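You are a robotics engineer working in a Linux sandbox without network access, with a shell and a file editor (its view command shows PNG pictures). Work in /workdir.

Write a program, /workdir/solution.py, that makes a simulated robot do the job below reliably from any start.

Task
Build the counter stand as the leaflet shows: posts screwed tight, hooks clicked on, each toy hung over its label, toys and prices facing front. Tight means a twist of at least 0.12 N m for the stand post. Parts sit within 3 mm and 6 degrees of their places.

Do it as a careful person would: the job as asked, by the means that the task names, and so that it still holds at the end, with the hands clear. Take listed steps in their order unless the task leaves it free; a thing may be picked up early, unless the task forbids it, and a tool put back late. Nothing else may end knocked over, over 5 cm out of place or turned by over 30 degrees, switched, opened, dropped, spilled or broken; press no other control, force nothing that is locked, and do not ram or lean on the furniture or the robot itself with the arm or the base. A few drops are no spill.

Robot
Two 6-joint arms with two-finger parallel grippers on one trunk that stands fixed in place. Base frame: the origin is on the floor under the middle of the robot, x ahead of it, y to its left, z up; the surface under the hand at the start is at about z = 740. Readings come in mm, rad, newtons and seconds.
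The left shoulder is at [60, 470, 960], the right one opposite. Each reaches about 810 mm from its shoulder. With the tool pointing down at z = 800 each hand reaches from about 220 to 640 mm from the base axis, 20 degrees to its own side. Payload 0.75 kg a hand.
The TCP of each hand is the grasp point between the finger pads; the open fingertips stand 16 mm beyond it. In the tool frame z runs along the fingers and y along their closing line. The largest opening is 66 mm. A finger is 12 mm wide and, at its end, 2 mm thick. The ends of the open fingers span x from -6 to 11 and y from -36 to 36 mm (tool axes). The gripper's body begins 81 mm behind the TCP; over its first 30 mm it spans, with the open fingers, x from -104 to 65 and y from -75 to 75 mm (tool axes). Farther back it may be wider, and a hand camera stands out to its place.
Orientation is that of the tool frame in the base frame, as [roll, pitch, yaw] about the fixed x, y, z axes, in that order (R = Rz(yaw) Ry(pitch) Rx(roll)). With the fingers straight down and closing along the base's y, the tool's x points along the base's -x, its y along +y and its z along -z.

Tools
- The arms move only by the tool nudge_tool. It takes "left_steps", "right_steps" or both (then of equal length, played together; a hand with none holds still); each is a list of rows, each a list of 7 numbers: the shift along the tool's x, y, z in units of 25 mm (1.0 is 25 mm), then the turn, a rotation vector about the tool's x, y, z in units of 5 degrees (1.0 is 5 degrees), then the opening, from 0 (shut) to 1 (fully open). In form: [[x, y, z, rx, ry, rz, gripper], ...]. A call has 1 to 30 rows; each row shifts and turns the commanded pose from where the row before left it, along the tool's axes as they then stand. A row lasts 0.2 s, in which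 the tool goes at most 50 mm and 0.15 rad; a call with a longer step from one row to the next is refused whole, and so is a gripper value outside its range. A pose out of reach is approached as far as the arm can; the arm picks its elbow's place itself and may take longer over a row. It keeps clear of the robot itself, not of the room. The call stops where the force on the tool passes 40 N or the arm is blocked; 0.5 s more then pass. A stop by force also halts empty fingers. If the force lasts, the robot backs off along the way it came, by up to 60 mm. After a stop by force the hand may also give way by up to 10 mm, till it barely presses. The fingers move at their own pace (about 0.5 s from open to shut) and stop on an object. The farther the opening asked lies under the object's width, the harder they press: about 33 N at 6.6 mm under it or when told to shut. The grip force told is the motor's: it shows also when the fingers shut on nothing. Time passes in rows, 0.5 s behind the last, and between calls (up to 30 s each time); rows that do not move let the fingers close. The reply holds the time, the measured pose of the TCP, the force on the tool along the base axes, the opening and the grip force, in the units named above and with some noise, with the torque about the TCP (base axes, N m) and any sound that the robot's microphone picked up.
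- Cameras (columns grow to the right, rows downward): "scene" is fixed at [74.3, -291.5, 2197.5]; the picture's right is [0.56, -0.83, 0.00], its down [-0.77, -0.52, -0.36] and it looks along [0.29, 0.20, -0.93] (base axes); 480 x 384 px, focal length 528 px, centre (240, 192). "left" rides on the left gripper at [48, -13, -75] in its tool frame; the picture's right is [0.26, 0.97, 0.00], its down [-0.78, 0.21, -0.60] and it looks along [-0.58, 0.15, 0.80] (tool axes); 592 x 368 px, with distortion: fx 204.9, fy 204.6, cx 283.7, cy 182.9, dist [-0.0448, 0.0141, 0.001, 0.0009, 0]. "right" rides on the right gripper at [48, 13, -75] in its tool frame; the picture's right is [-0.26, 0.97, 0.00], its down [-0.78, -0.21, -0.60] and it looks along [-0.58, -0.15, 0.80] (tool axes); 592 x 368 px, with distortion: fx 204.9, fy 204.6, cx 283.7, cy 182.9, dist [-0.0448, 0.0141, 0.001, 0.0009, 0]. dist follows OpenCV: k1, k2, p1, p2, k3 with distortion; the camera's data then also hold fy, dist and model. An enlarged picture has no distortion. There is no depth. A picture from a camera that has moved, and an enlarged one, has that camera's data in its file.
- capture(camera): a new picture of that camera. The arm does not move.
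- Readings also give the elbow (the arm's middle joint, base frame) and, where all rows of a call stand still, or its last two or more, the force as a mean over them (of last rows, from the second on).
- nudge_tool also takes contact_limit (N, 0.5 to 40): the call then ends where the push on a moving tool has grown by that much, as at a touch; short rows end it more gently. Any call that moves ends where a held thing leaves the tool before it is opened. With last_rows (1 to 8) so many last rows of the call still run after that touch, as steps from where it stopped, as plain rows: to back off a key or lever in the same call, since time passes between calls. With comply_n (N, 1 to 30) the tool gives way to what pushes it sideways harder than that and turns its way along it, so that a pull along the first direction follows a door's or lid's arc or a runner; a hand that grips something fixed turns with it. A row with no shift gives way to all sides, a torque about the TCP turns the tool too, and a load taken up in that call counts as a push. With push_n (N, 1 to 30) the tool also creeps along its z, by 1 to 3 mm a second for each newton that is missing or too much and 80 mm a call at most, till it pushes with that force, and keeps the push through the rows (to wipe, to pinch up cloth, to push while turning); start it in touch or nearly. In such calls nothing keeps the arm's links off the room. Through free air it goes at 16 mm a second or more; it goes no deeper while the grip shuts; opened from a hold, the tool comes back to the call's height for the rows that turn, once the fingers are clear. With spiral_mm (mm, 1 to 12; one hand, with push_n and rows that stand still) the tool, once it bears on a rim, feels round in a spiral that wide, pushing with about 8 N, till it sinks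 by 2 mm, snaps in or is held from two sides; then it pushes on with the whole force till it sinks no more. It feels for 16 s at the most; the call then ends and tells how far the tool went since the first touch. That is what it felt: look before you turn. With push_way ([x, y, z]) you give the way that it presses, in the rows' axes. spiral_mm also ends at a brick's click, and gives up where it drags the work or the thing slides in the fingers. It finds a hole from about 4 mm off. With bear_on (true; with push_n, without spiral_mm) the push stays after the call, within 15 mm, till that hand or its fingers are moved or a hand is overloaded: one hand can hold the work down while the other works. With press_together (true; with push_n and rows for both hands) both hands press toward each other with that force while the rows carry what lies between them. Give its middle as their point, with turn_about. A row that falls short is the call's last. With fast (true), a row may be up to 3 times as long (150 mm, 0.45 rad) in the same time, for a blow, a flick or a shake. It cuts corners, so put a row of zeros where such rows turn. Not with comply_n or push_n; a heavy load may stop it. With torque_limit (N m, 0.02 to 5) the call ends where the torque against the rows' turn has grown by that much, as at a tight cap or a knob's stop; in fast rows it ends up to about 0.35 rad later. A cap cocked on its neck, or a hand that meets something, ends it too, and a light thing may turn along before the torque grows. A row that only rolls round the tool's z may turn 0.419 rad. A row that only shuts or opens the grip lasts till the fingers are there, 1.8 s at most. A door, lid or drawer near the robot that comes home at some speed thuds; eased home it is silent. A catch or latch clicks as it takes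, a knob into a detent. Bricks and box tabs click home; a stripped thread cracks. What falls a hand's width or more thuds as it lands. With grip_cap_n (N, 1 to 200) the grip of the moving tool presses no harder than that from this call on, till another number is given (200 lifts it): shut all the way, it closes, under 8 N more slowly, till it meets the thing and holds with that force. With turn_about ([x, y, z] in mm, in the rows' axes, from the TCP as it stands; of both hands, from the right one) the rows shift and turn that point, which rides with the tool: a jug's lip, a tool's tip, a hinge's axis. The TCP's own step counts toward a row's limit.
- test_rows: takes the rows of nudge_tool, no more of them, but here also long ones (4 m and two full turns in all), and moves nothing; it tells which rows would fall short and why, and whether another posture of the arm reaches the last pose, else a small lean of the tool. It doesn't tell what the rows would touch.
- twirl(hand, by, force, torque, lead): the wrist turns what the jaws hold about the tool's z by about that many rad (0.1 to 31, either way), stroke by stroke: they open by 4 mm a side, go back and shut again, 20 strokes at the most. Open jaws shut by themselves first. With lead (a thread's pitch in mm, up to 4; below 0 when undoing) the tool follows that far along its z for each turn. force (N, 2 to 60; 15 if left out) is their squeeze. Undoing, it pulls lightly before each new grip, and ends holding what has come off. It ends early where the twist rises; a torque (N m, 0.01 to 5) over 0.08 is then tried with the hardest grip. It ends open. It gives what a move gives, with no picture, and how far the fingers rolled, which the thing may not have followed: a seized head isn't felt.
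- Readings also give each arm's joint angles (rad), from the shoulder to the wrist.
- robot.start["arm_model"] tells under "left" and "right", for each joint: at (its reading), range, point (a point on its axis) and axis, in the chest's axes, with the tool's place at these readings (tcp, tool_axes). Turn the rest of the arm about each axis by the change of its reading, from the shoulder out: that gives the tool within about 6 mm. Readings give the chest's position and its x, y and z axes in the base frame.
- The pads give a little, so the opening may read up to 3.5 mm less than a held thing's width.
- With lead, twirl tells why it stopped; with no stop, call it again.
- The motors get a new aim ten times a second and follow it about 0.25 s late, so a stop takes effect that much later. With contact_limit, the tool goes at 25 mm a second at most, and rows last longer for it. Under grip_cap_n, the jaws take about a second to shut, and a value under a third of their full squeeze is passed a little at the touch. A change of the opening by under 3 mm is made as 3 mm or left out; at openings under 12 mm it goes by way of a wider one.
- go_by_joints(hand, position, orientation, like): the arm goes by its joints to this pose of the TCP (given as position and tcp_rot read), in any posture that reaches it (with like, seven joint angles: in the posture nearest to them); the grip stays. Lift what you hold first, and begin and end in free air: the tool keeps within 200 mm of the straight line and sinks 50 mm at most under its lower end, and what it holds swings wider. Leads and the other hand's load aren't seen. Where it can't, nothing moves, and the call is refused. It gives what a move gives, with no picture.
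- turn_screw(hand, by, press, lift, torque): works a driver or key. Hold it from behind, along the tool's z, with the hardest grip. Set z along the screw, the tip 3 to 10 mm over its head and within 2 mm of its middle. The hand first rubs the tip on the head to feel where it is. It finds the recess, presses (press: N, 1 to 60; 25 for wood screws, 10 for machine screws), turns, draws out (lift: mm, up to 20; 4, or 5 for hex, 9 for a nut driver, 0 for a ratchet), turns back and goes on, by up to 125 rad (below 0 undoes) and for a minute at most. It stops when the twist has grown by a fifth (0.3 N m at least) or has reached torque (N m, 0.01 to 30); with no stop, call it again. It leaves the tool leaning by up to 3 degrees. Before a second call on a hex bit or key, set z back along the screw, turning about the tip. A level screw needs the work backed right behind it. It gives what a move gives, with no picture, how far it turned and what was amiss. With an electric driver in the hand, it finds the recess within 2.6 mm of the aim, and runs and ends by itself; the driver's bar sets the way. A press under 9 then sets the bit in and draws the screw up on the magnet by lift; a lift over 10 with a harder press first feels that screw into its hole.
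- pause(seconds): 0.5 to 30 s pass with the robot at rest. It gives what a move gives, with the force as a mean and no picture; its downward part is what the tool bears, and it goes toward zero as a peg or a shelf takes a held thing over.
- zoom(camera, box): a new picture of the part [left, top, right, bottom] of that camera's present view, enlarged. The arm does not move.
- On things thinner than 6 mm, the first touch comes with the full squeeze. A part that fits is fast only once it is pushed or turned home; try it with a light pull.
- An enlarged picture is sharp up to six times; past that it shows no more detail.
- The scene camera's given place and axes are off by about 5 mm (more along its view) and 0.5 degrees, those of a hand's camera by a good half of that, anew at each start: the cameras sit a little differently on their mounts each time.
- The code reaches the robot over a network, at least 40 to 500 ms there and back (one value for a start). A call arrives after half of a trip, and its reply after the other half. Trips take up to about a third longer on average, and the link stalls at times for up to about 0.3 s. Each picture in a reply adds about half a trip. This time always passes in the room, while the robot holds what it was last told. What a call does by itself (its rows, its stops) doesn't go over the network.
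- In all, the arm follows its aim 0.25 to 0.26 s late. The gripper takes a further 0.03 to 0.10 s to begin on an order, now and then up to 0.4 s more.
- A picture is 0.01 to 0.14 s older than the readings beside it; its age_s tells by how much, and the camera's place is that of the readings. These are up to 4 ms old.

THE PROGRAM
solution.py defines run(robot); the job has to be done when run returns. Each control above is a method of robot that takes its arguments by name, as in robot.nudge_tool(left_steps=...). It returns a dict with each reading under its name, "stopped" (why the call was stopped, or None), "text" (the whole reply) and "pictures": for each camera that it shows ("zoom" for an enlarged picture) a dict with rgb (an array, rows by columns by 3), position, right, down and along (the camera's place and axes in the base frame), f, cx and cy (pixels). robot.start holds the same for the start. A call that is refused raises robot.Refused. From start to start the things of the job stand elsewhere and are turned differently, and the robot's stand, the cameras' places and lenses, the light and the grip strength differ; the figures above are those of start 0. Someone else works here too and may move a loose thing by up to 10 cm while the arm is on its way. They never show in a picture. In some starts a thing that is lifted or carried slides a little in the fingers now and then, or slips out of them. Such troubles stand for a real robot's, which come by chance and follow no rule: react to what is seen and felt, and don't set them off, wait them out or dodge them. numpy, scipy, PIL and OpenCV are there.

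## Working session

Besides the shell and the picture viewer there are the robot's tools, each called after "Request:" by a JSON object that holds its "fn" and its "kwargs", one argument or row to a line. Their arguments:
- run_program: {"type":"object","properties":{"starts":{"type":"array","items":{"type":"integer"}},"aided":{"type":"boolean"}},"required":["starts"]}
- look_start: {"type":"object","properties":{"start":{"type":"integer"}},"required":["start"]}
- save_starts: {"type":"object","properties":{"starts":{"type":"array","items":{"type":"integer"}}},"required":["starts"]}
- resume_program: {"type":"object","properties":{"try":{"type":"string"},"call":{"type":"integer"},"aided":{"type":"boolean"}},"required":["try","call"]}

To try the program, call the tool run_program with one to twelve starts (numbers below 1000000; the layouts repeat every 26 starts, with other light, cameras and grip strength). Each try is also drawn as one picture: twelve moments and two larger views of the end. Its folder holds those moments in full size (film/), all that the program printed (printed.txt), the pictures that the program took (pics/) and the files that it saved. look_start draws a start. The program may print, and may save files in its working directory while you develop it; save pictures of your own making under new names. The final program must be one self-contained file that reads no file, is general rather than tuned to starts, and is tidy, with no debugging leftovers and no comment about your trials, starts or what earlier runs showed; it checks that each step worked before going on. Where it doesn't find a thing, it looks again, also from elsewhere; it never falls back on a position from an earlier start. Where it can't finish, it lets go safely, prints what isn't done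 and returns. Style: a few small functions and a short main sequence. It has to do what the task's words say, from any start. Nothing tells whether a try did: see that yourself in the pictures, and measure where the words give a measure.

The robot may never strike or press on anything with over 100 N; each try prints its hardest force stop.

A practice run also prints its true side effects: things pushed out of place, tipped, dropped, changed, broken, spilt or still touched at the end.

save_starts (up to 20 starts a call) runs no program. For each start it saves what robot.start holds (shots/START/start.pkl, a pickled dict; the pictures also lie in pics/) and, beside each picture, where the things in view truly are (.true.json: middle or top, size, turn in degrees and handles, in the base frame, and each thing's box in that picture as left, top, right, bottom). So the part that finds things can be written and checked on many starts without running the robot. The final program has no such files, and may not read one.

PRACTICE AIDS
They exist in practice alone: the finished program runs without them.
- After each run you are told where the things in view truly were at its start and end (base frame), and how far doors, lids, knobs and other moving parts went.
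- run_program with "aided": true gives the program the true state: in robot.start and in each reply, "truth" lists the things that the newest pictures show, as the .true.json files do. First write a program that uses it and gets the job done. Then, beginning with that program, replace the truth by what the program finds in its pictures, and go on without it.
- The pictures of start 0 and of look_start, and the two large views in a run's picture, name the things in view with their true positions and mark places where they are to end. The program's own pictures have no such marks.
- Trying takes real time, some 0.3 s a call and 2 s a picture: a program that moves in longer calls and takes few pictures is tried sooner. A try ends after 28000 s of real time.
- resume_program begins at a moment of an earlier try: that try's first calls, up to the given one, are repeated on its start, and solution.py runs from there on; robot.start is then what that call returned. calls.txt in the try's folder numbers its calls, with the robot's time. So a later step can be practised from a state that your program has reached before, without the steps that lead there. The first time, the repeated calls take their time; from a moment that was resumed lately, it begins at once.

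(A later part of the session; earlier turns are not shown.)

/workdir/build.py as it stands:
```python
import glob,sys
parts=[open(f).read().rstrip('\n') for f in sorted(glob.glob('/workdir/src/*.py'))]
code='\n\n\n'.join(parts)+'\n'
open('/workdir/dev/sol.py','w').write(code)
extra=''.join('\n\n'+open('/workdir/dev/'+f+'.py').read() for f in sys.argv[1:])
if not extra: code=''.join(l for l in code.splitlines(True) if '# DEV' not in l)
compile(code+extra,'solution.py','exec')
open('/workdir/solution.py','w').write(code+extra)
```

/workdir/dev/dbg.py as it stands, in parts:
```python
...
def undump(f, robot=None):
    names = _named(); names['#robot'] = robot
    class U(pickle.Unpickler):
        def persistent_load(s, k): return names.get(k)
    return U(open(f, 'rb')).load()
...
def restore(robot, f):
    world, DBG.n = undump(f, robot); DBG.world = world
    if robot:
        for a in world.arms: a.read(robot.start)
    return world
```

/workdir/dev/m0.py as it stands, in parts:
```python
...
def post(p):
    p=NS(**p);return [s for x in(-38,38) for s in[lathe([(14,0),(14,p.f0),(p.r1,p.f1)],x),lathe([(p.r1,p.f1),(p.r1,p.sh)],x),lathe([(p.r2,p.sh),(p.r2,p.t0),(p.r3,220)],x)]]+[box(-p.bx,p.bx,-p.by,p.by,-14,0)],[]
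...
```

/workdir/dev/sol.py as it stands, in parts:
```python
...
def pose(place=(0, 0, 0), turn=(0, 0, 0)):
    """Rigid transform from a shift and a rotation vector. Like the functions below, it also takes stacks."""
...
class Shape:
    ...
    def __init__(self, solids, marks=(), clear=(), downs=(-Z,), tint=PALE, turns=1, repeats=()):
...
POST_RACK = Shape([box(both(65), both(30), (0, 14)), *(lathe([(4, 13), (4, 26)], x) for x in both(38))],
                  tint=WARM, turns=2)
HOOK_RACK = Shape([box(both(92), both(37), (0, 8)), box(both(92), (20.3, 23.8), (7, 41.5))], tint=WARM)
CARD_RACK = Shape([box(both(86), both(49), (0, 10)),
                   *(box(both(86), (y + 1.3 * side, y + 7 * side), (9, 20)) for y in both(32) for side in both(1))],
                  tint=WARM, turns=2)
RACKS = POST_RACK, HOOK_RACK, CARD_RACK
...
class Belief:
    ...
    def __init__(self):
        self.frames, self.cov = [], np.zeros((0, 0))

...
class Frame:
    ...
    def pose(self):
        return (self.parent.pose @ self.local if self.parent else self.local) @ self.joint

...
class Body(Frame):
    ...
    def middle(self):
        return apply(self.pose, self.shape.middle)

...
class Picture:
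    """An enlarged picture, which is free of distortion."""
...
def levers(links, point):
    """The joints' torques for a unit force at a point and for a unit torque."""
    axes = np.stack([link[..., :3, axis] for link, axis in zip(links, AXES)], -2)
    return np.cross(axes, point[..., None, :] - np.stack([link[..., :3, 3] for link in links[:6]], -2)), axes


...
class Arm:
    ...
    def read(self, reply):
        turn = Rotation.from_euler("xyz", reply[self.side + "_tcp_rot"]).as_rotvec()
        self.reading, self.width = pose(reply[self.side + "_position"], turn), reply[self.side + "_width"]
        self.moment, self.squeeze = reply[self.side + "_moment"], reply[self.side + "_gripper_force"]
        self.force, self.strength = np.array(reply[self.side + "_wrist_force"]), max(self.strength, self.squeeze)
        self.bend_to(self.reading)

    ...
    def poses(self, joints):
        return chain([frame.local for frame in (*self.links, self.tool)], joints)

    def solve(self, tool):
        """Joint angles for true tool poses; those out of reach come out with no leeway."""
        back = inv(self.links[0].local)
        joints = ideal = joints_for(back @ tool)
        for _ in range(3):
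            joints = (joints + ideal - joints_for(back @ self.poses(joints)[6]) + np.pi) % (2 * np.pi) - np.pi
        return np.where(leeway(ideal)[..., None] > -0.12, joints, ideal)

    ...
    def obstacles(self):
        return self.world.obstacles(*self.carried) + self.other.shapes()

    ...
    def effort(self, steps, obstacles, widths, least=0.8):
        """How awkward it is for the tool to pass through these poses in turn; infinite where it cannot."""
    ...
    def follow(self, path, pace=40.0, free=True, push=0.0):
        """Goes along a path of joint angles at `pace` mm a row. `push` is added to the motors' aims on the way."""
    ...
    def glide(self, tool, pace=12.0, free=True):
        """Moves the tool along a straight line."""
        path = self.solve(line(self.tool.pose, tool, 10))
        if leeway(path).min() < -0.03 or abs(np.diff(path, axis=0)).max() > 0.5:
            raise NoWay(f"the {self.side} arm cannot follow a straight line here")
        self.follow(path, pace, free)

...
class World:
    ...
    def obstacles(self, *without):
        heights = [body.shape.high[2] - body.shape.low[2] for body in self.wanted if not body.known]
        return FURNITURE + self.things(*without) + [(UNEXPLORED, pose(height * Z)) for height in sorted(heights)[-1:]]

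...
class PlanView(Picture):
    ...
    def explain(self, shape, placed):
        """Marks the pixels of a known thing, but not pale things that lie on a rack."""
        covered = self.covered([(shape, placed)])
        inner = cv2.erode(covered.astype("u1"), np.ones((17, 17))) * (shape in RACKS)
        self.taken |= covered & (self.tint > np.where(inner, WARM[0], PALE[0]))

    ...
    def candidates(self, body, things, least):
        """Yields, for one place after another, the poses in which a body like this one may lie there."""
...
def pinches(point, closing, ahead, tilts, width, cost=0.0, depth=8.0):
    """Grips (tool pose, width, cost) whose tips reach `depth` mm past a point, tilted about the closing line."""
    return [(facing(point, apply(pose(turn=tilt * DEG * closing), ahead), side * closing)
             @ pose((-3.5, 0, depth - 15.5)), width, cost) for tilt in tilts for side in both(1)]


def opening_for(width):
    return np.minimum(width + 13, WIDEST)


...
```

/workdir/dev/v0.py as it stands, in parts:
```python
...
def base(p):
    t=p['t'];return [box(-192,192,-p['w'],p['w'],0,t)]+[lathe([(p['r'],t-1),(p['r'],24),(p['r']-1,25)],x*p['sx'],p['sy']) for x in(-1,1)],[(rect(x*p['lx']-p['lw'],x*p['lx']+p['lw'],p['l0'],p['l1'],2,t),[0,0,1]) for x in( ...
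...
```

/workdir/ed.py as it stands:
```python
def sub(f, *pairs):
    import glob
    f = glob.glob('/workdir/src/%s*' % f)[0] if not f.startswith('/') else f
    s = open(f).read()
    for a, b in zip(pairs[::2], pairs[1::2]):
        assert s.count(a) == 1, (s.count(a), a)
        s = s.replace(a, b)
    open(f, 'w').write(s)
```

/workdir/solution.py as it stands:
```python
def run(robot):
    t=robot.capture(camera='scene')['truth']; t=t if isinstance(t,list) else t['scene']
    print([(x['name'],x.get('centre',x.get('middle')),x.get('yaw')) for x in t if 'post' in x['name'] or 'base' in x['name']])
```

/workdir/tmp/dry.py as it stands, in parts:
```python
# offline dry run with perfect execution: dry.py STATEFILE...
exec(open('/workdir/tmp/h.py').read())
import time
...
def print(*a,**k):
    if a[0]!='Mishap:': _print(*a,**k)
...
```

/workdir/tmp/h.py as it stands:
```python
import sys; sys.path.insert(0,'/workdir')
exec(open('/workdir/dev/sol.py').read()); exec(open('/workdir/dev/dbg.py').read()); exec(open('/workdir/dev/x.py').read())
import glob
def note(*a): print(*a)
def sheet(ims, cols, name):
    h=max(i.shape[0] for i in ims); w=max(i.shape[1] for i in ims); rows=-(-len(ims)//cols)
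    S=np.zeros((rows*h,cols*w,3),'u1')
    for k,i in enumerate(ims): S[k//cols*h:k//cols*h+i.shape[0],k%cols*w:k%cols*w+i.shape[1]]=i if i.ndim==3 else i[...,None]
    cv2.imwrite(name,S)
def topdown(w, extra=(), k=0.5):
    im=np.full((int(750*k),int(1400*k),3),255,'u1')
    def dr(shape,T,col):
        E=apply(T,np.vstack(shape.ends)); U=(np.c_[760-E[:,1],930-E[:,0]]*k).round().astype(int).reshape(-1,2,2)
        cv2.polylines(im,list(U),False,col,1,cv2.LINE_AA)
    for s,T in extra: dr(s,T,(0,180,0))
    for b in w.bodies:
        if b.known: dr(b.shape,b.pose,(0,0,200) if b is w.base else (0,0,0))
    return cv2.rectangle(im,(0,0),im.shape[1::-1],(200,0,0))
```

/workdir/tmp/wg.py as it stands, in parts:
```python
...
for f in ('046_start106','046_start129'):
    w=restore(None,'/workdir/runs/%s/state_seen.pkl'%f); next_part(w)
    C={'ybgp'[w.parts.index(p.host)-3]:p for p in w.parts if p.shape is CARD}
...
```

Request:
{"fn": "resume_program", "kwargs": {
  "try": "052_start143",
  "call": 570,
  "aided": true
}}

```text
start 143: the program ran to its end; ended at 1389 s after 1 calls; force stops 0; side effects: none; picture: runs/054_start143/film.png
truly, at the start (base frame, mm): stand base middle [544.0, -32.0, 752.0], turned -89.0 degrees; hook bar middle [410.0, 29.0, 765.0], turned 90.0 degrees; yellow toy card middle [576.0, 170.0, 761.0], turned -17.0 degrees; blue toy card middle [303.0, 379.0, 771.0], turned 110.0 degrees; green toy card middle [539.0, 480.0, 751.0], turned 67.0 degrees; pink toy card middle [472.0, 313.0, 751.0], turned 143.0 degrees; price ticket holder middle [447.0, -452.0, 753.0], turned 179.0 degrees; price ticket holder middle [288.0, -499.0, 753.0], turned 15.0 degrees; price ticket holder middle [348.0, -229.0,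 753.0], turned -39.0 degrees; price ticket holder middle [276.0, -346.0, 753.0], turned -15.0 degrees; header sign middle [334.0, -1.0, 770.0], turned -94.0 degrees; stand post middle [599.0, 359.0, 864.0], turned -51.0 degrees; stand post middle [647.0, 300.0, 864.0], turned -51.0 degrees; display hook middle [506.0, -266.0, 782.0], turned -90.0 degrees; display hook middle [506.0, -312.0, 782.0], turned -90.0 degrees; display hook middle [506.0, -358.0, 782.0], turned -90.0 degrees
truly, at the end (base frame, mm): stand base middle [548.0, -33.0, 752.0], turned -88.0 degrees; hook bar middle [410.0, 29.0, 765.0], turned 90.0 degrees; yellow toy card middle [378.0, 546.0, 751.0], turned -113.0 degrees; blue toy card middle [303.0, 379.0, 771.0], turned 110.0 degrees; green toy card middle [539.0, 480.0, 751.0], turned 67.0 degrees; pink toy card middle [472.0, 313.0, 751.0], turned 143.0 degrees; price ticket holder middle [447.0, -452.0, 753.0], turned 179.0 degrees; price ticket holder middle [348.0, -229.0, 753.0], turned -39.0 degrees; price ticket holder middle [276.0, -346.0, 753.0], turned -15.0 degrees; header sign middle [334.0, -1.0, 770.0], turned -94.0 degrees; stand post middle [597.0, -203.0, 862.0], turned -175.0 degrees; stand post middle [583.0, 140.0, 862.0], turned -147.0 degrees; display hook middle [506.0, -266.0, 782.0], turned -90.0 degrees; display hook middle [506.0, -312.0, 782.0], turned -90.0 degrees; display hook middle [506.0, -358.0, 782.0], turned -90.0 degrees; display hook middle [549.0, -473.0, 762.0], turned 46.0 degrees
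[('stand base', [548.0, -33.0, 752.0], -88.0), ('stand post', [597.0, -203.0, 862.0], -175.0), ('stand post', [583.0, 140.0, 862.0], -147.0)]
```

```bash
cd /workdir; for s in 135 136 138 139 140 143 145; do echo == $s; ./lg 052_start$s 'TOW' 150; done; ./lg 052_start143 'TOW|move|fit s_base' 150 1330 1390
```

```text
== 135
1234 TOW [20, 24] 2 -0.3 [536.12 46.62] -90
1249 TOWED 2 41 [516.46 57.32] -83 [517.75 56.1] -83
== 136
1371 TOW [24, 22] 2 -0.8 [532.16 43.46] -91
1390 TOWED 2 49 [508.34 45.72] -83 [509.47 50.91] -83
== 138
1636 TOW [26, 24, 22, 24] 4 -0.6 [557.03 35.38] -95
1654 TOWED 4 96 [507.53 21.81] -79 [508.58 27.29] -79
== 139
1517 TOW [20, 22] 2 -0.7 [537.86 48.14] -90
1535 TOWED 2 45 [519.33 68.41] -82 [519.54 61.77] -82
== 140
1245 TOW [22, 24] 2 -0.9 [520.51 25.46] -88
1260 TOWED 2 47 [497.29 26.37] -80 [498.89 32.96] -80
== 143
1327 TOW [19, 17, 19, 17, 21, 19] 6 -3.9 [554.47 -29.11] -88
1342 TOWED 6 154 [511 108.43] -90 [505 116.22] -91
1343 TOW [24] 1 0.3 [510.06 105.06] -94
1363 TOWED 1 23 [497.26 102.42] -90 [498.12 106.34] -90
== 145
1424 TOW [0, 24, 24] 3 -0.6 [552.35 150.45] -95
1446 TOWED 3 47 [521.43 121.43] -88 [526.19 137.29] -88
1331 move r 3 8.9s tcp [605.7 -237.6 835.8] miss [2.1 -0.3 3.1] dq [-0.8 -2.5 -5.9 0 -0.9 4.9] F [-1.1 0.3 -0.9] w 37.5
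1332 move r 2 1.8s tcp [603.8 -239.4 833.3] miss [0.5 -1.1 0.3] dq [-2.2 2.2 -5.2 -1.3 5 1] F [-5.9 -0.8 0] w 37.5
1334 move r 4 2.8s tcp [601.6 -214.8 818.3] miss [-0.5 1.3 0.7] dq [2.5 -0.7 -1.7 -1.9 1.8 0.7] F [-3.9 -0.5 0.4] w 37.5
1336 move r 3 2.5s tcp [602 -200.6 807.8] miss [0.5 0.6 0.5] dq [1.1 1.3 -5.2 -2 1.3 1.2] F [-2.5 0.4 0.6] w 37.5
1338 move r 8 5.6s tcp [569.8 -91.1 808.7] miss [36.9 -51.8 -14.9] dq [-96.1 13 12.8 -10.6 -20 -9.5] F [6 -11 -6.3] w 15.1
1339 move r 2 1.9s tcp [542.9 -58.3 809.2] miss [10 -19 -14.4] dq [-31.1 12.6 15.1 -5 -13.9 -21.9] F [-1.4 -6.1 -7.7] w 14.9
1340 move r 2 1.8s tcp [543.1 -58.5 808.8] miss [0.2 -0.2 1.6] dq [-0.7 -3.2 1.6 1.1 0.9 0.9] F [0.3 -1.3 0.9] w 14.9
1342 move r 6 2.4s tcp [536.1 -96.6 831.2] miss [-0.9 -1.4 -3.6] dq [-0.5 2.2 7 3.2 -5 -1.5] F [0.4 -0.1 0.9] w 32.7
1342 TOWED 6 154 [511 108.43] -90 [505 116.22] -91
1343 fit s_base ok 0.90 sur 7.9 inno [10.9 5.5 -0.1 -0.1 0.1 -2.3] at [510.1 105 752.8]
1343 TOW [24] 1 0.3 [510.06 105.06] -94
1344 move r 3 6.7s tcp [39.7 -251.1 1116.2] miss [-0.2 -1.2 -3.8] dq [-4.4 -2.2 14.6 6.7 -5.8 -10.4] F [0.3 -1 0.2] w 32.7
1347 move l 3 8.9s tcp [570.5 312.1 827.5] miss [4.9 -4.3 -0.4] dq [-8 24 -46.1 4.2 17.1 -20.5] F [-1.7 -0.6 -0.1] w 37.0
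1348 move l 2 1.8s tcp [571.9 315.8 826.1] miss [6.2 -0.7 -1.9] dq [-1.1 20.1 -33.8 -1 2 -2.6] F [3.7 0 -1.3] w 37.0
1349 move l 2 1.8s tcp [571 315.5 829.7] miss [5.3 -0.9 1.7] dq [-1.1 10.2 -26.3 -2.5 3.7 1.3] F [1.2 0.5 -0.5] w 37.0
1350 move l 2 1.9s tcp [570.6 316.1 829.7] miss [5 -0.3 1.7] dq [-1 9.1 -27 3.6 4.8 -14.3] F [4.3 0.5 -1.3] w 37.0
1351 move l 2 1.8s tcp [568.5 315.9 830.3] miss [2.8 -0.5 2.3] dq [-0.6 4.4 -17.2 0.8 6.7 -1.9] F [1.9 0.1 -1.4] w 37.0
1353 move l 4 2.8s tcp [564.2 293.4 814.5] miss [1.8 -1.6 2] dq [-3.3 0.7 -10.4 2.3 1.8 2.1] F [2.9 -1 -0.1] w 37.0
1354 move l 2 1.8s tcp [564.1 294.8 813.7] miss [1.6 -0.2 1.2] dq [0 0.3 -5.1 -1.6 -0.4 -1.3] F [0.5 -0.3 -0.1] w 37.0
1355 move l 2 1.8s tcp [562.9 295.1 813.4] miss [0.4 0.1 0.9] dq [0 0.3 -5.2 3.6 3.9 -0.2] F [-3.5 0.3 -0.2] w 37.0
1357 move l 3 2.6s tcp [560.6 278.3 804.1] miss [-0.9 -2 2] dq [-3.6 -3.3 0.1 0.5 3.9 3.4] F [-2.5 0.4 1.9] w 37.0
1358 move l 2 1.8s tcp [561.7 280 803.3] miss [0.2 -0.3 1.2] dq [-0.7 -2.2 -0.9 1.7 0.9 -7.5] F [-3.7 -0.3 0.2] w 37.0
1360 move l 3 2.6s tcp [538.8 284.2 804.1] miss [5.2 13.7 -10] dq [24.2 16.1 -3.7 10.6 -17.4 -5.4] F [9.1 2.2 -9.1] w 19.2
1361 move l 2 1.8s tcp [539.1 284.2 803.9] miss [0.3 0 1.8] dq [1.2 -1.4 -1.3 -2.4 5.1 1.7] F [-1.9 1 1.3] w 19.2
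1363 move l 6 2.4s tcp [540.2 322.6 830.4] miss [0.8 1.1 0.9] dq [2.5 -1 -1.3 -0.4 0.7 -2.6] F [-0.9 0.3 0.9] w 33.2
1363 TOWED 1 23 [497.26 102.42] -90 [498.12 106.34] -90
1364 fit s_base ok 0.92 sur 0.3 inno [0 -0.3 0 -0.1 0.1 -0.6] at [497.9 106.3 752.8]
1366 move l 5 5.3s tcp [340.5 94.7 817.8] miss [-3.4 7.9 -3.8] dq [9.1 -6 27.8 -11.7 0.1 28.4] F [-0.7 0.3 -0.8] w 17.0
1367 move l 2 1.8s tcp [342 92.4 817.9] miss [-2 5.6 -3.6] dq [5.9 -1.6 15.3 3.2 -0.2 7.7] F [0.1 -0.4 -0.2] w 17.0
1368 move l 2 1.8s tcp [344.3 90.1 819] miss [0.3 3.2 -2.5] dq [4.5 0.9 7.1 -0.5 -3.3 4.5] F [1.2 -0.2 -0.4] w 17.0
1370 move l 4 2.8s tcp [342.7 71 799.4] miss [-1.8 2.3 -1.6] dq [1.1 -1.3 9.8 -6.1 -0.4 15.7] F [-1.1 -0.5 -0.5] w 17.0
1371 move l 2 1.8s tcp [342.3 70.2 799.5] miss [-2.2 1.5 -1.5] dq [-1.2 -1 5.9 5.4 -0.4 1.6] F [-1.1 0.1 -1.4] w 17.0
1372 move l 2 1.8s tcp [345.8 68.5 801.6] miss [1.3 -0.3 0.5] dq [2 0.6 -0.5 -10.1 0 5.7] F [2 -1.2 0.2] w 17.0
1374 move l 3 2.7s tcp [342.7 57.7 787.3] miss [-0.8 1 0] dq [-0.4 -3.4 7.2 -7 -3.8 10.9] F [-1 0.7 -0.6] w 17.0
1376 move l 6 2.4s tcp [342.2 58.3 827.6] miss [-0.5 0.6 0.4] dq [-1.3 -3.8 3.8 3.1 -4 -2.4] F [-0.1 -1.1 -0.9] w 3.2
1377 move l 4 4.6s tcp [541.1 158.5 1055.7] miss [0.5 -1.5 4] dq [-2.9 -1.6 -9.9 2.8 -1.4 -5.5] F [-1.4 0.9 -1.5] w 3.2
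1378 move r 2 4.5s tcp [362.3 12.2 1065.9] miss [-0.6 0.1 -3.4] dq [0.3 1.2 7.5 -1.5 -5 8] F [-0.1 -0.4 -1.4] w 32.7
1382 fit s_base ok 0.91 sur 0.3 inno [0.1 0.1 0 -0.1 0.1 0] at [497.9 106.3 752.8]
1387 move l 5 6.4s tcp [540.7 163.4 1027.5] miss [0.4 -2.5 1.4] dq [-3.8 2.5 -7.5 -1.2 -2.3 -3.7] F [-1.7 0 -0.8] w 3.2
1388 move l 2 1.8s tcp [540.5 165.3 1027.1] miss [0.1 -0.6 0.8] dq [-1.3 0.7 -4.3 1.7 1 -3.3] F [-1.6 -0.9 -2.5] w 3.2
```

```bash
cd /workdir; PYTHONPATH=. python - <<'EOF'
from ed import sub
sub('87',
'''def drag(arm, tools, ways):
    """Takes the held end of the base along, pulling harder where the other end has to slide and while it lags."""
    joints, push = arm.solve(pose(5 * Z) @ tools), 0
    torques = levers(arm.poses(joints), tools[:, :3, 3])[0] @ (4 * (Z + ways))[..., None]
    arm.follow(np.vstack([arm.goal, joints + torques[..., 0] / STIFFNESS]), 10, free=False)
    for _ in range(2):
        if norm((tools[-1] - arm.tool.pose)[:2, 3]) > 12:
            push += 0.8 * (joints[-1] - arm.joints)
            arm.follow([arm.goal, arm.goal], free=False, push=push)
    arm.glide(pose((tools[0, 2, 3] - arm.tool.pose[2, 3]) * Z) @ arm.tool.pose, 5, free=False)
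''','''def drag(arm, tools, ways, twist):
    """Takes the held end of the base along, pulling harder where the other end has to slide and while it lags."""
    joints, goal, push = arm.solve(pose(5 * Z) @ tools), pose(5 * Z) @ tools[-1], 0
    leads = (levers(arm.poses(joints), tools[:, :3, 3])[0] @ (4 * (Z + ways))[..., None])[..., 0] / STIFFNESS
    arm.follow(np.vstack([arm.goal, joints + leads]), 10, free=False)
    for _ in range(2):
        if norm((goal - arm.tool.pose)[:2, 3]) > 12:
            push, goal = push + 0.8 * (arm.solve(goal) - arm.joints), goal @ twist
            arm.follow([arm.goal, arm.solve(goal) + leads[-1]], free=False, push=push)
    arm.glide(pose((tools[0, 2, 3] - arm.tool.pose[2, 3]) * Z) @ arm.tool.pose @ twist @ twist, 5, free=False)
''',
'''    grips = np.array([grip for grip, _, _ in pinches(height * Z, Y, X, tilts, width, depth=width / 2 + 1)])
    # The hand turns a little more clockwise than the base, so that it cannot undo a post.
    handles = bases @ post.seat @ pose(turn=-2 * DEG * np.arange(len(bases))[:, None] * Z)
    tools, opening = handles[:, None] @ np.vstack(POST.turns[:, None] @ grips), opening_for(width + 4)
    costs = np.array([[arm.effort([tools[0] @ BACK, tools[0]], world.obstacles(base, post), opening, 4),
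                       *(arm.effort([a, b, b @ BACK], world.obstacles(*world.stand), opening, 4)
                         for a, b in itertools.pairwise(tools))] for arm in world.arms])
''','''    grips = np.vstack([POST.turns @ grip for grip, _, _ in pinches(height * Z, Y, X, tilts, width, 0, width / 2 + 1)])
    # The hand keeps turning a little more clockwise than the base, so that it cannot undo a post.
    twist = -2 * DEG * post.done * Z
    tools = (bases @ post.seat @ pose(turn=np.arange(len(bases))[:, None] * twist))[:, None] @ grips
    finish, opening = inv(grips) @ pose(turn=7 * twist) @ grips, opening_for(width + 4)
    costs = np.array([[arm.effort([tools[0] @ BACK, tools[0], tools[0] @ finish], world.obstacles(base, post), opening, 4),
                       *(arm.effort([a, b, b @ finish, b @ finish @ BACK], world.obstacles(*world.stand), opening, 4)
                         for a, b in itertools.pairwise(tools))] for arm in world.arms])
''',
'''        drag(arm, base.pose @ tools, np.outer(np.tanh(slides / 8), bases[last // 2, :3, 0]))
''','''        drag(arm, base.pose @ tools, np.outer(np.tanh(slides / 8), bases[last // 2, :3, 0]),
             inv(grips[grip]) @ pose(turn=2.5 * twist) @ grips[grip])
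''')
sub('85', "SHAFT) < 24:", "SHAFT) < 27:")
EOF
./lg 052_start136 'PICK|GRIP|move l' 170 935 1000 | grep -v "^9[46][89]\|^95[01]\|^96[4-7]"; C=2 S=1 ./fm 052_start136 940-962; cp tmp/m.png tmp/m1.png; ./lg 052_start143 'PICK|GRIP|move l' 170 1080 1091
```

```text
936 move l 6 2.1s tcp [522.1 243.7 933.3] miss [-0.3 0.2 -0.9] dq [0.8 0.6 4.2 -4.6 -1.5 6] F [-0.2 0.2 -1.2] w 14.3
939 PICK toy card 0 3 0 47 13.7 7 [-34.95 0 -58.9] [0.71 0 0.71]
942 move l 3 5.7s tcp [665 287.5 792.8] miss [0.1 1.6 -0.1] dq [3.2 -0.1 -0.7 6.6 2.4 -4.6] F [2.4 0.6 -1.3] w 24.3
944 move l 4 2.2s tcp [677.4 269.5 776] miss [-1.9 0 -1.6] dq [-1.9 -3 11.1 -9.9 -6 12.7] F [-2.5 0.1 0.1] w 24.3
945 move l 2 1.5s tcp [678.9 268.9 778] miss [-0.3 -0.6 0.3] dq [-1.4 -1.5 0.8 2.9 -1.4 -1.5] F [-0.9 0.6 -0.1] w 24.3
947 move l 3 2.1s tcp [692.5 259.8 776.2] miss [3.5 1.3 8.9] dq [2.5 -12.7 -3.7 8.3 -0.9 -4.3] F [-2.3 1 4] w 24.3
953 move l 3 9.0s tcp [35.7 250 1119.8] miss [-4.4 0 -0.1] dq [-14.1 6.1 -4 -6.7 4.7 -7.1] F [-0.2 0.9 -1] w 24.3
957 PICK toy card 0 3 0 49 18.3 7 [-32.22 0 -59.84] [0.5 0 0.87]
959 move l 3 8.3s tcp [672.1 295.9 784.6] miss [-2.8 4 -8.5] dq [6.8 11.7 2.8 5.1 5 4.7] F [-3.4 0.1 0.3] w 24.3
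960 move l 2 1.6s tcp [672.5 294.5 785.2] miss [-2.3 2.6 -7.9] dq [4.3 10.1 6.2 -3.9 -0.5 7.5] F [-0.4 0.5 -0.5] w 24.3
961 move l 2 1.6s tcp [673.9 293.5 789.1] miss [-0.9 1.5 -4] dq [2.3 4.5 5.1 -5.8 -3.1 5.7] F [2.2 0 -2.4] w 24.3
963 move l 4 2.3s tcp [690 274.7 788] miss [4.1 4 10.3] dq [6.4 -19.1 7.5 -7.7 -5.9 5.2] F [-4.3 1.5 5.4] w 24.3
973 PICK toy card 0 3 0 45 21.2 7 [-37.34 0 -57.28] [0.87 0 0.5]
975 move l 3 10.6s tcp [653.3 277.6 784.9] miss [-3.8 1.2 -8.1] dq [-0.3 7.9 6.5 9.3 -5.2 -7.7] F [0.5 -0.4 1.5] w 23.8
976 move l 2 1.5s tcp [655.9 277.8 787.7] miss [-1.2 1.3 -5.3] dq [-0.3 7.4 1.7 -11.7 -5.5 10] F [2.5 -1 -1.7] w 24.3
977 move l 2 1.6s tcp [655 275.2 789.1] miss [-2.1 -1.2 -3.9] dq [-0.8 5.5 0.9 13.8 3.9 -12.1] F [0.7 0.4 -1.4] w 24.3
978 move l 2 1.6s tcp [655.8 277.2 789.7] miss [-1.3 0.7 -3.3] dq [1.9 4.3 0.5 14.1 1.8 -10.6] F [0.8 -0.6 -1.6] w 24.3
980 move l 5 2.5s tcp [678.8 264.6 774.4] miss [-1.3 0.1 -3.2] dq [0 4.1 1.1 3.5 0.3 -2.5] F [-0.8 0 0.9] w 24.3
981 move l 2 1.7s tcp [679.6 265.1 775.6] miss [-0.4 0.6 -2] dq [-0.1 3 3.8 -27.8 -0.2 26.6] F [4.3 -1.4 -3] w 24.3
982 move l 2 1.5s tcp [680 264.9 777.1] miss [0 0.4 -0.5] dq [-0.3 0.4 2.9 -19.3 -1.6 14.5] F [2.5 -1.3 -1.1] w 24.3
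984 move l 3 2.1s tcp [692.2 257.9 772.3] miss [0.1 1.8 4.9] dq [2.3 -12.9 10.7 -9.7 -0.8 5.3] F [0 0.7 1.7] w 23.8
985 move l 2 1.6s tcp [693.3 256.9 772.6] miss [1.2 0.8 5.2] dq [1.9 -9.3 3.3 -4.8 1 2.1] F [-2 0.5 3.6] w 23.8
986 move l 2 1.6s tcp [694.9 255.8 772.5] miss [2.8 -0.3 5.1] dq [1 -3.7 -8.7 14.5 1 -17.5] F [1.6 0.7 2.6] w 23.9
987 move l 2 1.5s tcp [694.1 255.3 772.1] miss [2 -0.8 4.7] dq [0.7 -4 -7 16.5 3.3 -18.2] F [0.7 0.7 4.7] w 23.5
988 move l 2 1.6s tcp [694.3 255.4 772.2] miss [2.2 -0.7 4.8] dq [0.7 -3.8 -3 -16.6 4.9 15.4] F [2.7 -0.3 4] w 23.7
989 GRIP toy card 1.6 6.2 33.2
990 move l 6 2.2s tcp [693.4 255.3 809.8] miss [-0.1 -0.5 -1.9] dq [-0.8 4.4 -2.3 -1.4 -0.1 -4.9] F [1.2 -1.1 1.8] w 0.1
992 move l 6 8.9s tcp [313.4 95.7 921.2] miss [-4 -2 -4.6] dq [-9.1 5.5 0.9 6.1 -9.3 -10.1] F [1.3 0.1 -0.8] w 0.0
1081 move l 3 9.0s tcp [389.4 273.5 796.4] miss [1.4 -0.6 -4.4] dq [1.5 13.9 -3.1 13.3 -7.9 -13.9] F [-0.3 -0.3 -0.9] w 27.0
1082 move l 2 1.9s tcp [389.2 272.6 799.9] miss [1.4 -1.4 -0.9] dq [-0.1 3.2 -0.2 12.4 -6.5 -12.3] F [-0.9 0.9 -0.1] w 27.0
1084 move l 4 2.8s tcp [404.3 282.7 783.8] miss [1.3 -3.4 2] dq [-7.1 0.7 -5.6 9.8 6.9 -6.9] F [-1.3 0 4.1] w 26.5
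1085 move l 2 1.8s tcp [404.5 283 783.9] miss [1.5 -3.1 2.1] dq [-3.3 -3.8 -2 9.6 -2.2 -7.1] F [-0.5 -0.5 3.1] w 26.7
1086 move l 2 1.9s tcp [404.7 283.2 783.8] miss [1.7 -2.9 2] dq [-3.3 -3.2 -0.8 13.9 -2.3 -6.7] F [-1.5 -0.6 5] w 26.5
1087 move l 2 1.8s tcp [404.4 284 783.9] miss [1.4 -2.1 2.1] dq [-3.4 -1.6 -3.4 7.7 4.2 -7.9] F [0.4 1.2 5.4] w 25.9
1088 move l 2 1.8s tcp [404.5 284.1 783.8] miss [1.6 -2 2] dq [-2.2 -2.2 -3.3 6.6 2.3 -3.2] F [-0.6 -1.6 6.4] w 25.9
1090 move l 3 2.6s tcp [421.9 288.7 783] miss [8.9 -4.8 14.1] dq [-0.4 -22.4 -12.1 22 19.8 -8.1] F [-0.9 -0.3 18.8] w 24.3
1091 move l 3 2.0s tcp [422.3 288.9 783] miss [9.3 -4.6 14.1] dq [0 -21.1 -13.2 23.4 21.3 -1] F [1.3 1 18.6] w 24.3
```

View /workdir/tmp/m1.png

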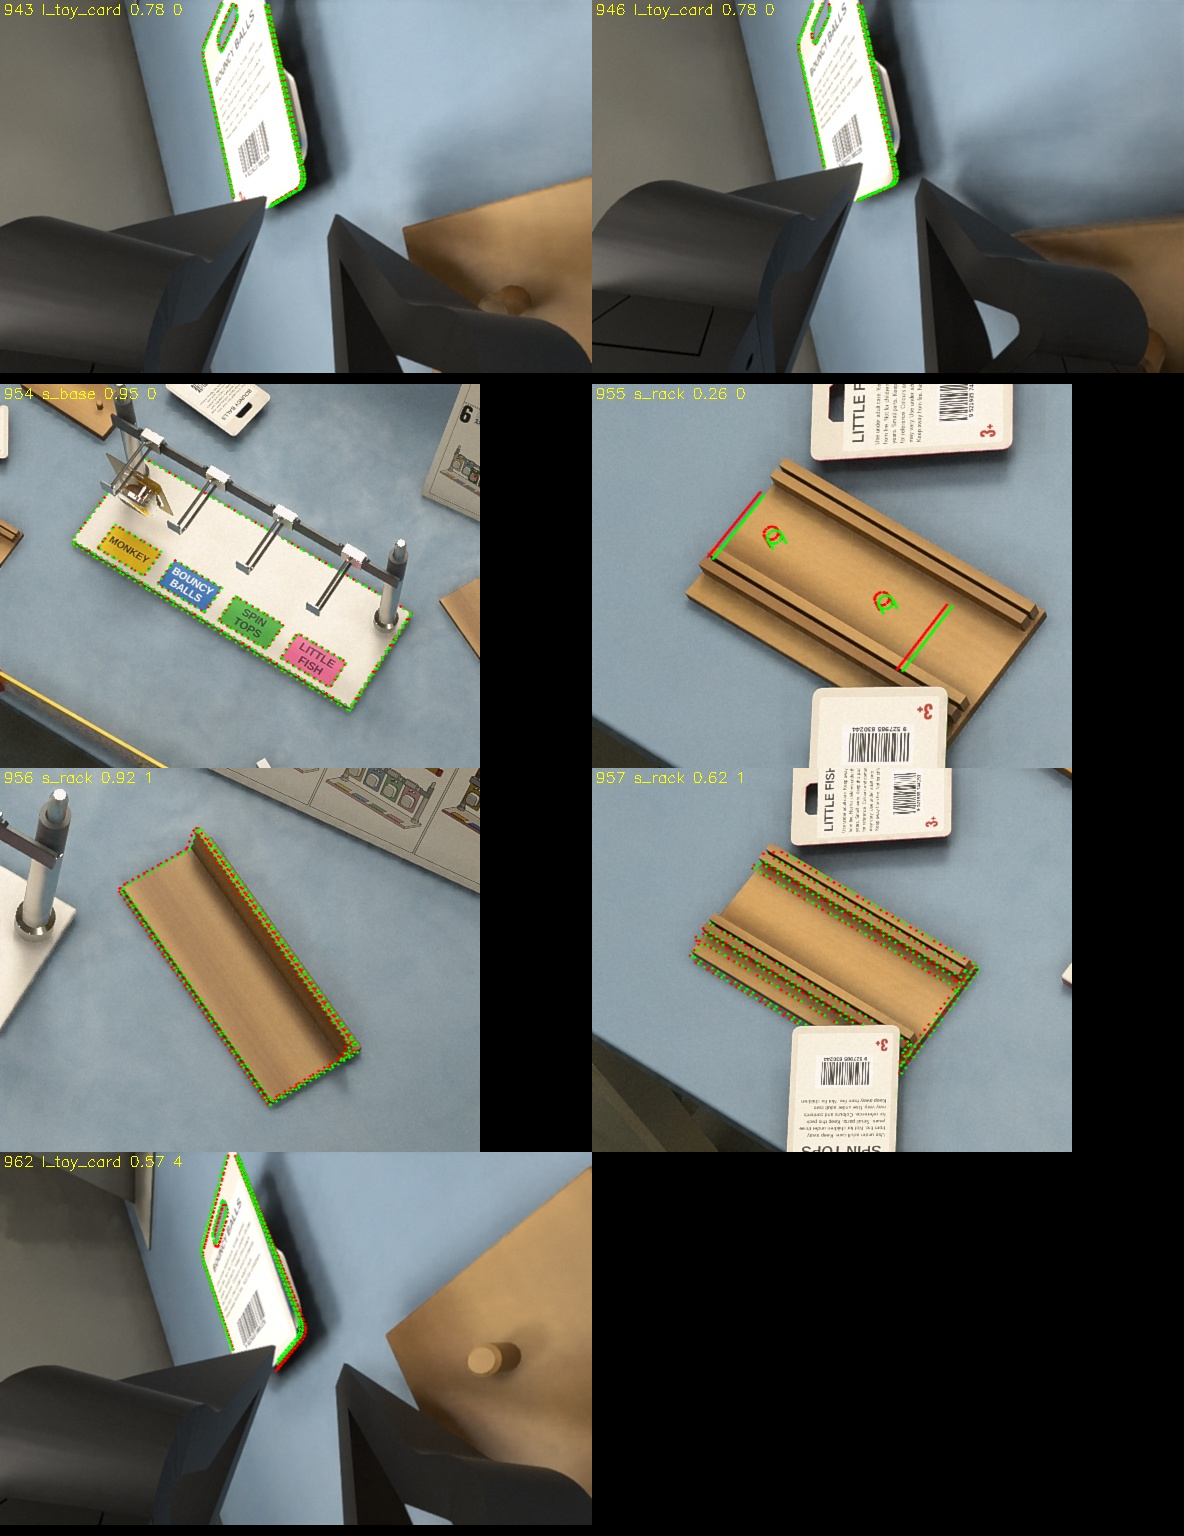

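```bash
cd /workdir; python build.py dbg x e1; cat > tmp/rk.py <<'EOF'
exec(open('/workdir/tmp/h.py').read())
import glob
ims=[]
for f in sorted(glob.glob('/workdir/runs/%s_*/state_seen.pkl'%sys.argv[1])):
    w=restore(None,f); racks=[b for b in w.bodies if b.shape in RACKS]; a,b=(p.pose[:3,3] for p in w.parts[:2])
    print(f.split('/')[3], round(norm(a-b)), ((a+b)/2-racks[0].pose[:3,3]).round(), [(r.known, r.middle[:2].round().tolist()) for r in racks[1:]], w.bodies[1].known, os.popen('grep -c BADBODY '+f.replace('state_seen.pkl','log.txt')).read().strip())
EOF
python tmp/rk.py 052; python tmp/rk.py 046; grep -h BADBODY runs/052_*/log.txt | cut -c1-150; P=rack C=3 S=0.8 ./fm 052_start143 1090-1105
```

```text
052_start134 76 [-1.  0. 16.] [(np.True_, [338.0, 329.0]), (True, [345.0, 336.0])] True 0
052_start135 76 [-0. -0. 14.] [(np.True_, [574.0, -289.0]), (np.True_, [402.0, 383.0])] True 1
052_start136 76 [227. -47.  15.] [(np.True_, [619.0, -267.0]), (True, [394.0, 378.0])] True 0
052_start137 76 [ 0.  0. 15.] [(np.True_, [507.0, -303.0]), (np.True_, [337.0, 387.0])] True 1
052_start138 76 [-1.  0. 16.] [(False, [693.0, -306.0]), (np.True_, [395.0, 377.0])] True 2
052_start139 76 [-1.  0. 17.] [(np.True_, [414.0, 379.0]), (True, [402.0, 385.0])] True 1
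052_start140 77 [-1. -0. 17.] [(True, [571.0, -297.0]), (True, [403.0, 376.0])] True 0
052_start141 76 [-1.  1. 17.] [(np.True_, [603.0, -228.0]), (True, [348.0, 432.0])] True 0
052_start142 76 [-1.  1. 16.] [(np.True_, [492.0, -295.0]), (True, [247.0, 398.0])] True 0
052_start143 76 [-1.  0. 18.] [(np.True_, [528.0, -333.0]), (np.True_, [308.0, 319.0])] True 0
052_start144 82 [-2.  3. 15.] [(np.True_, [560.0, -307.0]), (True, [348.0, 396.0])] True 0
052_start145 76 [-1. -0. 16.] [(np.True_, [589.0, -204.0]), (True, [399.0, 446.0])] True 0
046_start104 76 [ 0.  1. 16.] [(np.True_, [594.0, -233.0]), (np.True_, [452.0, 347.0])] True 1
046_start105 76 [-1.  0. 15.] [(True, [446.0, 407.0]), (True, [462.0, 401.0])] True 1
046_start106 76 [-1. -0. 15.] [(True, [575.0, -288.0]), (np.True_, [397.0, 383.0])] True 1
046_start111 76 [ 1. -0. 18.] [(np.True_, [343.0, 383.0]), (True, [340.0, 384.0])] True 1
046_start112 77 [-1.  1. 18.] [(np.True_, [514.0, 50.0]), (np.True_, [396.0, 378.0])] True 0
046_start113 77 [-1.  0. 15.] [(np.True_, [557.0, -269.0]), (True, [397.0, 389.0])] True 0
046_start118 77 [-1.  0. 15.] [(np.True_, [471.0, 110.0]), (True, [350.0, 395.0])] True 0
046_start121 76 [-1.  0. 16.] [(np.True_, [407.0, 433.0]), (True, [399.0, 435.0])] True 1
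046_start123 76 [-0.  0. 16.] [(True, [535.0, -329.0]), (np.True_, [336.0, 333.0])] True 0
046_start126 76 [-1. -0. 14.] [(np.True_, [372.0, 375.0]), (np.True_, [383.0, 380.0])] True 1
046_start129 76 [-0.  0. 16.] [(np.True_, [532.0, -236.0]), (True, [340.0, 432.0])] True 0
046_start133 76 [-0.  1. 16.] [(np.True_, [521.0, -251.0]), (np.True_, [349.0, 436.0])] True 0
[173 513s c68] BADBODY display hook [587.0, -162.0, 750.0] hook [-3. -1.  1.] tilt 90 6 dyaw 75
[173 402s c54] BADBODY blue toy card [642.0, 87.0, 752.0] toy card [-1.  2.  2.] tilt 89 -1 dyaw 1
[295 848s c146] BADBODY display hook [576.0, -296.0, 782.0] hook [ -1. -46.  -2.] tilt 3 0 dyaw 0
[295 848s c146] BADBODY display hook [576.0, -204.0, 782.0] hook [ -0. -45.  -1.] tilt 3 0 dyaw 0
[342 927s c191] BADBODY green toy card [279.0, 280.0, 758.0] toy card [ 77. -25.  -3.] tilt 118 -28 dyaw -166
```

```bash
cd /workdir; ls runs/052_start138/plan*; cat > tmp/rk2.py <<'EOF'
exec(open('/workdir/tmp/h.py').read())
import glob
LOG=[]
def note(*a): LOG.append(a)
for d in sys.argv[1:]:
    fs=sorted(glob.glob('/workdir/runs/%s/plan*.pkl'%d),key=lambda f:int(f.split('plan')[1][:-4]))
    view,w=undump(fs[1],None); seen=restore(None,'/workdir/runs/%s/state_seen.pkl'%d)
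    t=view.taken; Picture.__init__(view,{'rgb':view.rgb,'f':view.focal,'cx':view.centre[0]+.5,'cy':view.centre[1]+.5})
    things=[(b.shape,b.pose) for b in seen.bodies[:4]]
    for th in things: view.explain(*th)
    s=d+' hooks %s posts %s'%(np.median([p.pose[:2,3] for p in seen.parts[3:7]],0).round(),np.mean([p.pose[:2,3] for p in seen.parts[:2]],0).round())
    for shape,nm in ((CARD_RACK,'C'),(HOOK_RACK,'H'),(POST_RACK,'P')):
        b=[b for b in w.bodies if b.shape is shape][0]; s+='\n   '+nm; first=None
        for poses in itertools.islice(view.candidates(b,things,0.19),3):
            s+=' %.2f/%.2f@%s'%(LOG[-1][2],max(LOG[-1][3]),LOG[-1][4][:2].astype(int)); first=poses[0] if first is None else first
        if first is not None: things.append((shape,first)); view.explain(shape,first)
    print(s,flush=True)
EOF
export OMP_NUM_THREADS=1 OPENBLAS_NUM_THREADS=1; (python tmp/rk2.py 052_start134 052_start136 052_start138 052_start139 046_start105 > tmp/a1.txt 2>&1 &  python tmp/rk2.py 046_start111 046_start112 046_start118 046_start121 046_start126 > tmp/a2.txt 2>&1; wait); cat tmp/a1.txt tmp/a2.txt; ./lg 052_start138 'CAND rack|CONFIRM rack|fit ._rack' 130 0 200 | head -40
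```

```text
runs/052_start138/plan1040.jpg
runs/052_start138/plan1040.pkl
runs/052_start138/plan1101.jpg
runs/052_start138/plan1101.pkl
runs/052_start138/plan194.jpg
runs/052_start138/plan194.pkl
runs/052_start138/plan21.jpg
runs/052_start138/plan21.pkl
runs/052_start138/plan210.jpg
runs/052_start138/plan210.pkl
runs/052_start138/plan232.jpg
runs/052_start138/plan232.pkl
runs/052_start138/plan244.jpg
runs/052_start138/plan244.pkl
runs/052_start138/plan259.jpg
runs/052_start138/plan259.pkl
runs/052_start138/plan266.jpg
runs/052_start138/plan266.pkl
runs/052_start138/plan289.jpg
runs/052_start138/plan289.pkl
runs/052_start138/plan295.jpg
runs/052_start138/plan295.pkl
runs/052_start138/plan57.jpg
runs/052_start138/plan57.pkl
runs/052_start138/plan936.jpg
runs/052_start138/plan936.pkl
runs/052_start138/plan970.jpg
runs/052_start138/plan970.pkl
052_start134 hooks [ 559. -377.] posts [516. 287.]
   C 0.90/0.89@[348 333] 0.39/0.25@[ 521 -379] 0.30/0.85@[345 333]
   H 0.66/0.55@[ 538 -383] 0.31/0.27@[336 336] 0.27/0.22@[521 319]
   P 0.74/0.73@[517 289] 0.28/0.26@[ 530 -388] 0.28/0.26@[ 530 -388]
052_start136 hooks [ 639. -279.] posts [626. 354.]
   C 0.77/0.68@[393 379] 0.51/0.35@[ 609 -268]
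   H 0.82/0.74@[ 621 -267] 0.29/0.27@[410 382] 0.27/0.26@[ 787 -239]
   P 0.79/0.69@[626 356] 0.30/0.27@[ 600 -288] 0.28/0.24@[ 533 -116]
052_start138 hooks [ 612. -272.] posts [614. 319.]
   C 0.89/0.83@[395 377] 0.41/0.28@[ 586 -282] 0.32/0.28@[ 645 -234]
   H 0.72/0.64@[ 596 -274] 0.34/0.31@[ 651 -329] 0.33/0.21@[610 357]
   P 0.69/0.64@[614 321] 0.34/0.64@[614 321] 0.28/0.29@[ 587 -267]
052_start139 hooks [ 573. -268.] posts [723. 304.]
   C 0.82/0.79@[397 387] 0.43/0.34@[ 545 -268] 0.25/0.70@[397 379]
   H 0.77/0.67@[ 556 -272] 0.32/0.28@[717 334] 0.29/0.23@[ 785 -386]
   P 0.74/0.71@[721 306] 0.35/0.71@[721 306] 0.30/0.27@[743 335]
046_start105 hooks [ 653. -310.] posts [699. 379.]
   C 0.64/0.57@[457 402] 0.46/0.33@[ 621 -293] 0.26/0.24@[440 402]
   H 0.62/0.50@[ 632 -287] 0.28/0.20@[700 404] 0.28/0.50@[ 632 -287]
   P 0.68/0.63@[701 383] 0.26/0.21@[ 625 -314] 0.26/0.21@[466 374]
046_start111 hooks [ 514. -300.] posts [534. 378.]
   C 0.89/0.83@[340 385] 0.39/0.27@[ 495 -301] 0.25/0.26@[ 492 -298]
   H 0.69/0.65@[ 502 -305] 0.35/0.65@[ 502 -305] 0.31/0.26@[329 392]
   P 0.57/0.38@[541 379] 0.28/0.24@[322 365] 0.28/0.20@[ 506 -357]
046_start112 hooks [ 618. -273.] posts [615. 321.]
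   C 0.86/0.91@[399 378] 0.46/0.36@[ 587 -265] 0.21/0.23@[ 642 -251]
   H 0.77/0.71@[ 599 -272] 0.34/0.28@[405 386] 0.33/0.24@[621 352]
   P 0.78/0.74@[618 323] 0.29/0.74@[618 323] 0.29/0.27@[ 590 -244]
046_start118 hooks [ 584. -309.] posts [467. 334.]
   C 0.78/0.77@[344 396] 0.46/0.34@[ 562 -304] 0.37/0.30@[ 563 -341]
   H 0.84/0.75@[ 561 -310] 0.37/0.75@[ 561 -310] 0.33/0.28@[483 308]
   P 0.69/0.66@[468 334] 0.26/0.25@[492 204] 0.26/0.20@[ 554 -278]
046_start121 hooks [ 645. -229.] posts [589. 424.]
   C 0.75/0.72@[396 433] 0.46/0.34@[ 611 -231] 0.38/0.72@[396 436]
   H 0.77/0.70@[ 624 -235] 0.34/0.33@[ 608 -174] 0.31/0.20@[588 450]
   P 0.78/0.71@[591 425] 0.29/0.23@[537 -39] 0.28/0.26@[ 609 -211]
046_start126 hooks [ 581. -265.] posts [629. 401.]
   C 0.86/0.77@[380 378] 0.43/0.29@[ 552 -261] 0.33/0.23@[458 437]
   H 0.70/0.56@[ 557 -257] 0.48/0.35@[453 443] 0.31/0.25@[630 432]
   P 0.75/0.72@[629 402] 0.50/0.36@[478 443] 0.30/0.31@[442 440]
71 CAND rack 0.69 [0.64] [614 321 753.]
73 fit l_rack ok 0.78 sur 0.9 inno [-1.6 1 -1.9 0 0 0.2] at [614.2 319.1 753]
75 fit l_rack ok 0.70 sur 2.3 inno [2 -1.2 0.9 0.1 -0.2 -0.2] at [615 320.2 753]
75 CONFIRM rack True [615.03 320.19 753]
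75 CAND rack 0.72 [0.64] [596 -274 761.]
79 fit r_rack FAIL 0.59 sur 1.1 inno [-0.2 -2.2 -0.2 0.4 0 0.1] at [596.1 -274.4 760.8]
79 CONFIRM rack False [596.13 -274.37 760.75]
79 CAND rack 0.57 [0.53 0.48] [379 378 761.]
82 fit l_rack FAIL 0.52 sur 3.0 inno [8.4 3.8 -2.8 0.2 0 0.2] at [400.7 384.7 760.7]
82 CONFIRM rack False [400.73 384.73 760.75]
82 CAND rack 0.89 [0.82] [395 377 750.]
84 fit l_rack ok 0.46 sur 0.3 inno [3.9 -1.3 -0.4 -0.2 0 0] at [394.7 380.7 750]
86 fit l_rack ok 0.57 sur 3.0 inno [-2.8 0.1 -0.2 -0.2 0 0.1] at [394.8 378.4 750]
86 CONFIRM rack True [394.8 378.39 750.01]
136 CAND rack 0.72 [0.64] [596 -274 761.]
138 fit r_rack FAIL 0.53 sur 2.5 inno [-1.4 -1.5 -1.9 -0.1 -0.3 -0.1] at [596.1 -274.4 760.8]
138 CONFIRM rack False [596.13 -274.37 760.75]
138 CAND rack 0.34 [0.29 0.31] [651 -329 761.]
140 fit r_rack FAIL 0.29 sur 0.1 inno [-0.7 -1.1 0.2 0 0 -0.7] at [650.8 -326 760.8]
140 CONFIRM rack False [650.78 -325.95 760.75]
140 CAND rack 0.29 [0.26 0.26] [385 380 761.]
144 fit l_rack FAIL 0.56 sur 0.4 inno [-2.4 -8.9 0 0 0 -0.2] at [383.5 374.4 760.7]
144 CONFIRM rack False [383.45 374.43 760.75]
144 CAND rack 0.29 [0.26 0.2] [703 -447 761.]
144 CAND rack 0.28 [0.58 0.23 0.17 0.17 0.16 0.16] [593 -275 761.]
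148 fit r_rack FAIL 0.53 sur 0.4 inno [1.1 1.4 -0.6 0.1 0.1 0] at [593.1 -274.5 760.7]
148 CONFIRM rack False [593.14 -274.54 760.75]
148 CAND rack 0.27 [0.25] [695 -275 761.]
150 fit r_rack FAIL 0.57 sur 0.9 inno [-1 -0.2 0.4 0.3 -0.1 -0.3] at [695.5 -275 760.7]
150 CONFIRM rack False [695.49 -275.02 760.75]
150 CAND rack 0.27 [0.26 0.24] [699 -353 761.]
150 CAND rack 0.27 [0.24 0.2] [762 -500 761.]
150 CAND rack 0.24 [0.21] [222 337 761.]
154 fit l_rack FAIL 0.38 sur 0.0 inno [0.5 2.5 -0.1 0 0 -0.2] at [222.5 337.3 760.8]
154 CONFIRM rack False [222.47 337.35 760.75]
154 CAND rack 0.24 [0.2 0.2 0.15] [582 -149 761.]
157 fit r_rack FAIL 0.19 sur 0.0 inno [0.1 -0.3 -0.1 0 0 -0.2] at [582.1 -148.9 760.7]
157 CONFIRM rack False [582.07 -148.86 760.75]
157 CAND rack 0.24 [0.19 0.19] [222 521 761.]
160 fit l_rack FAIL 0.40 sur 1.1 inno [-3.7 3.3 -0.1 -0.3 0 -0.3] at [222.3 521 760.7]
```

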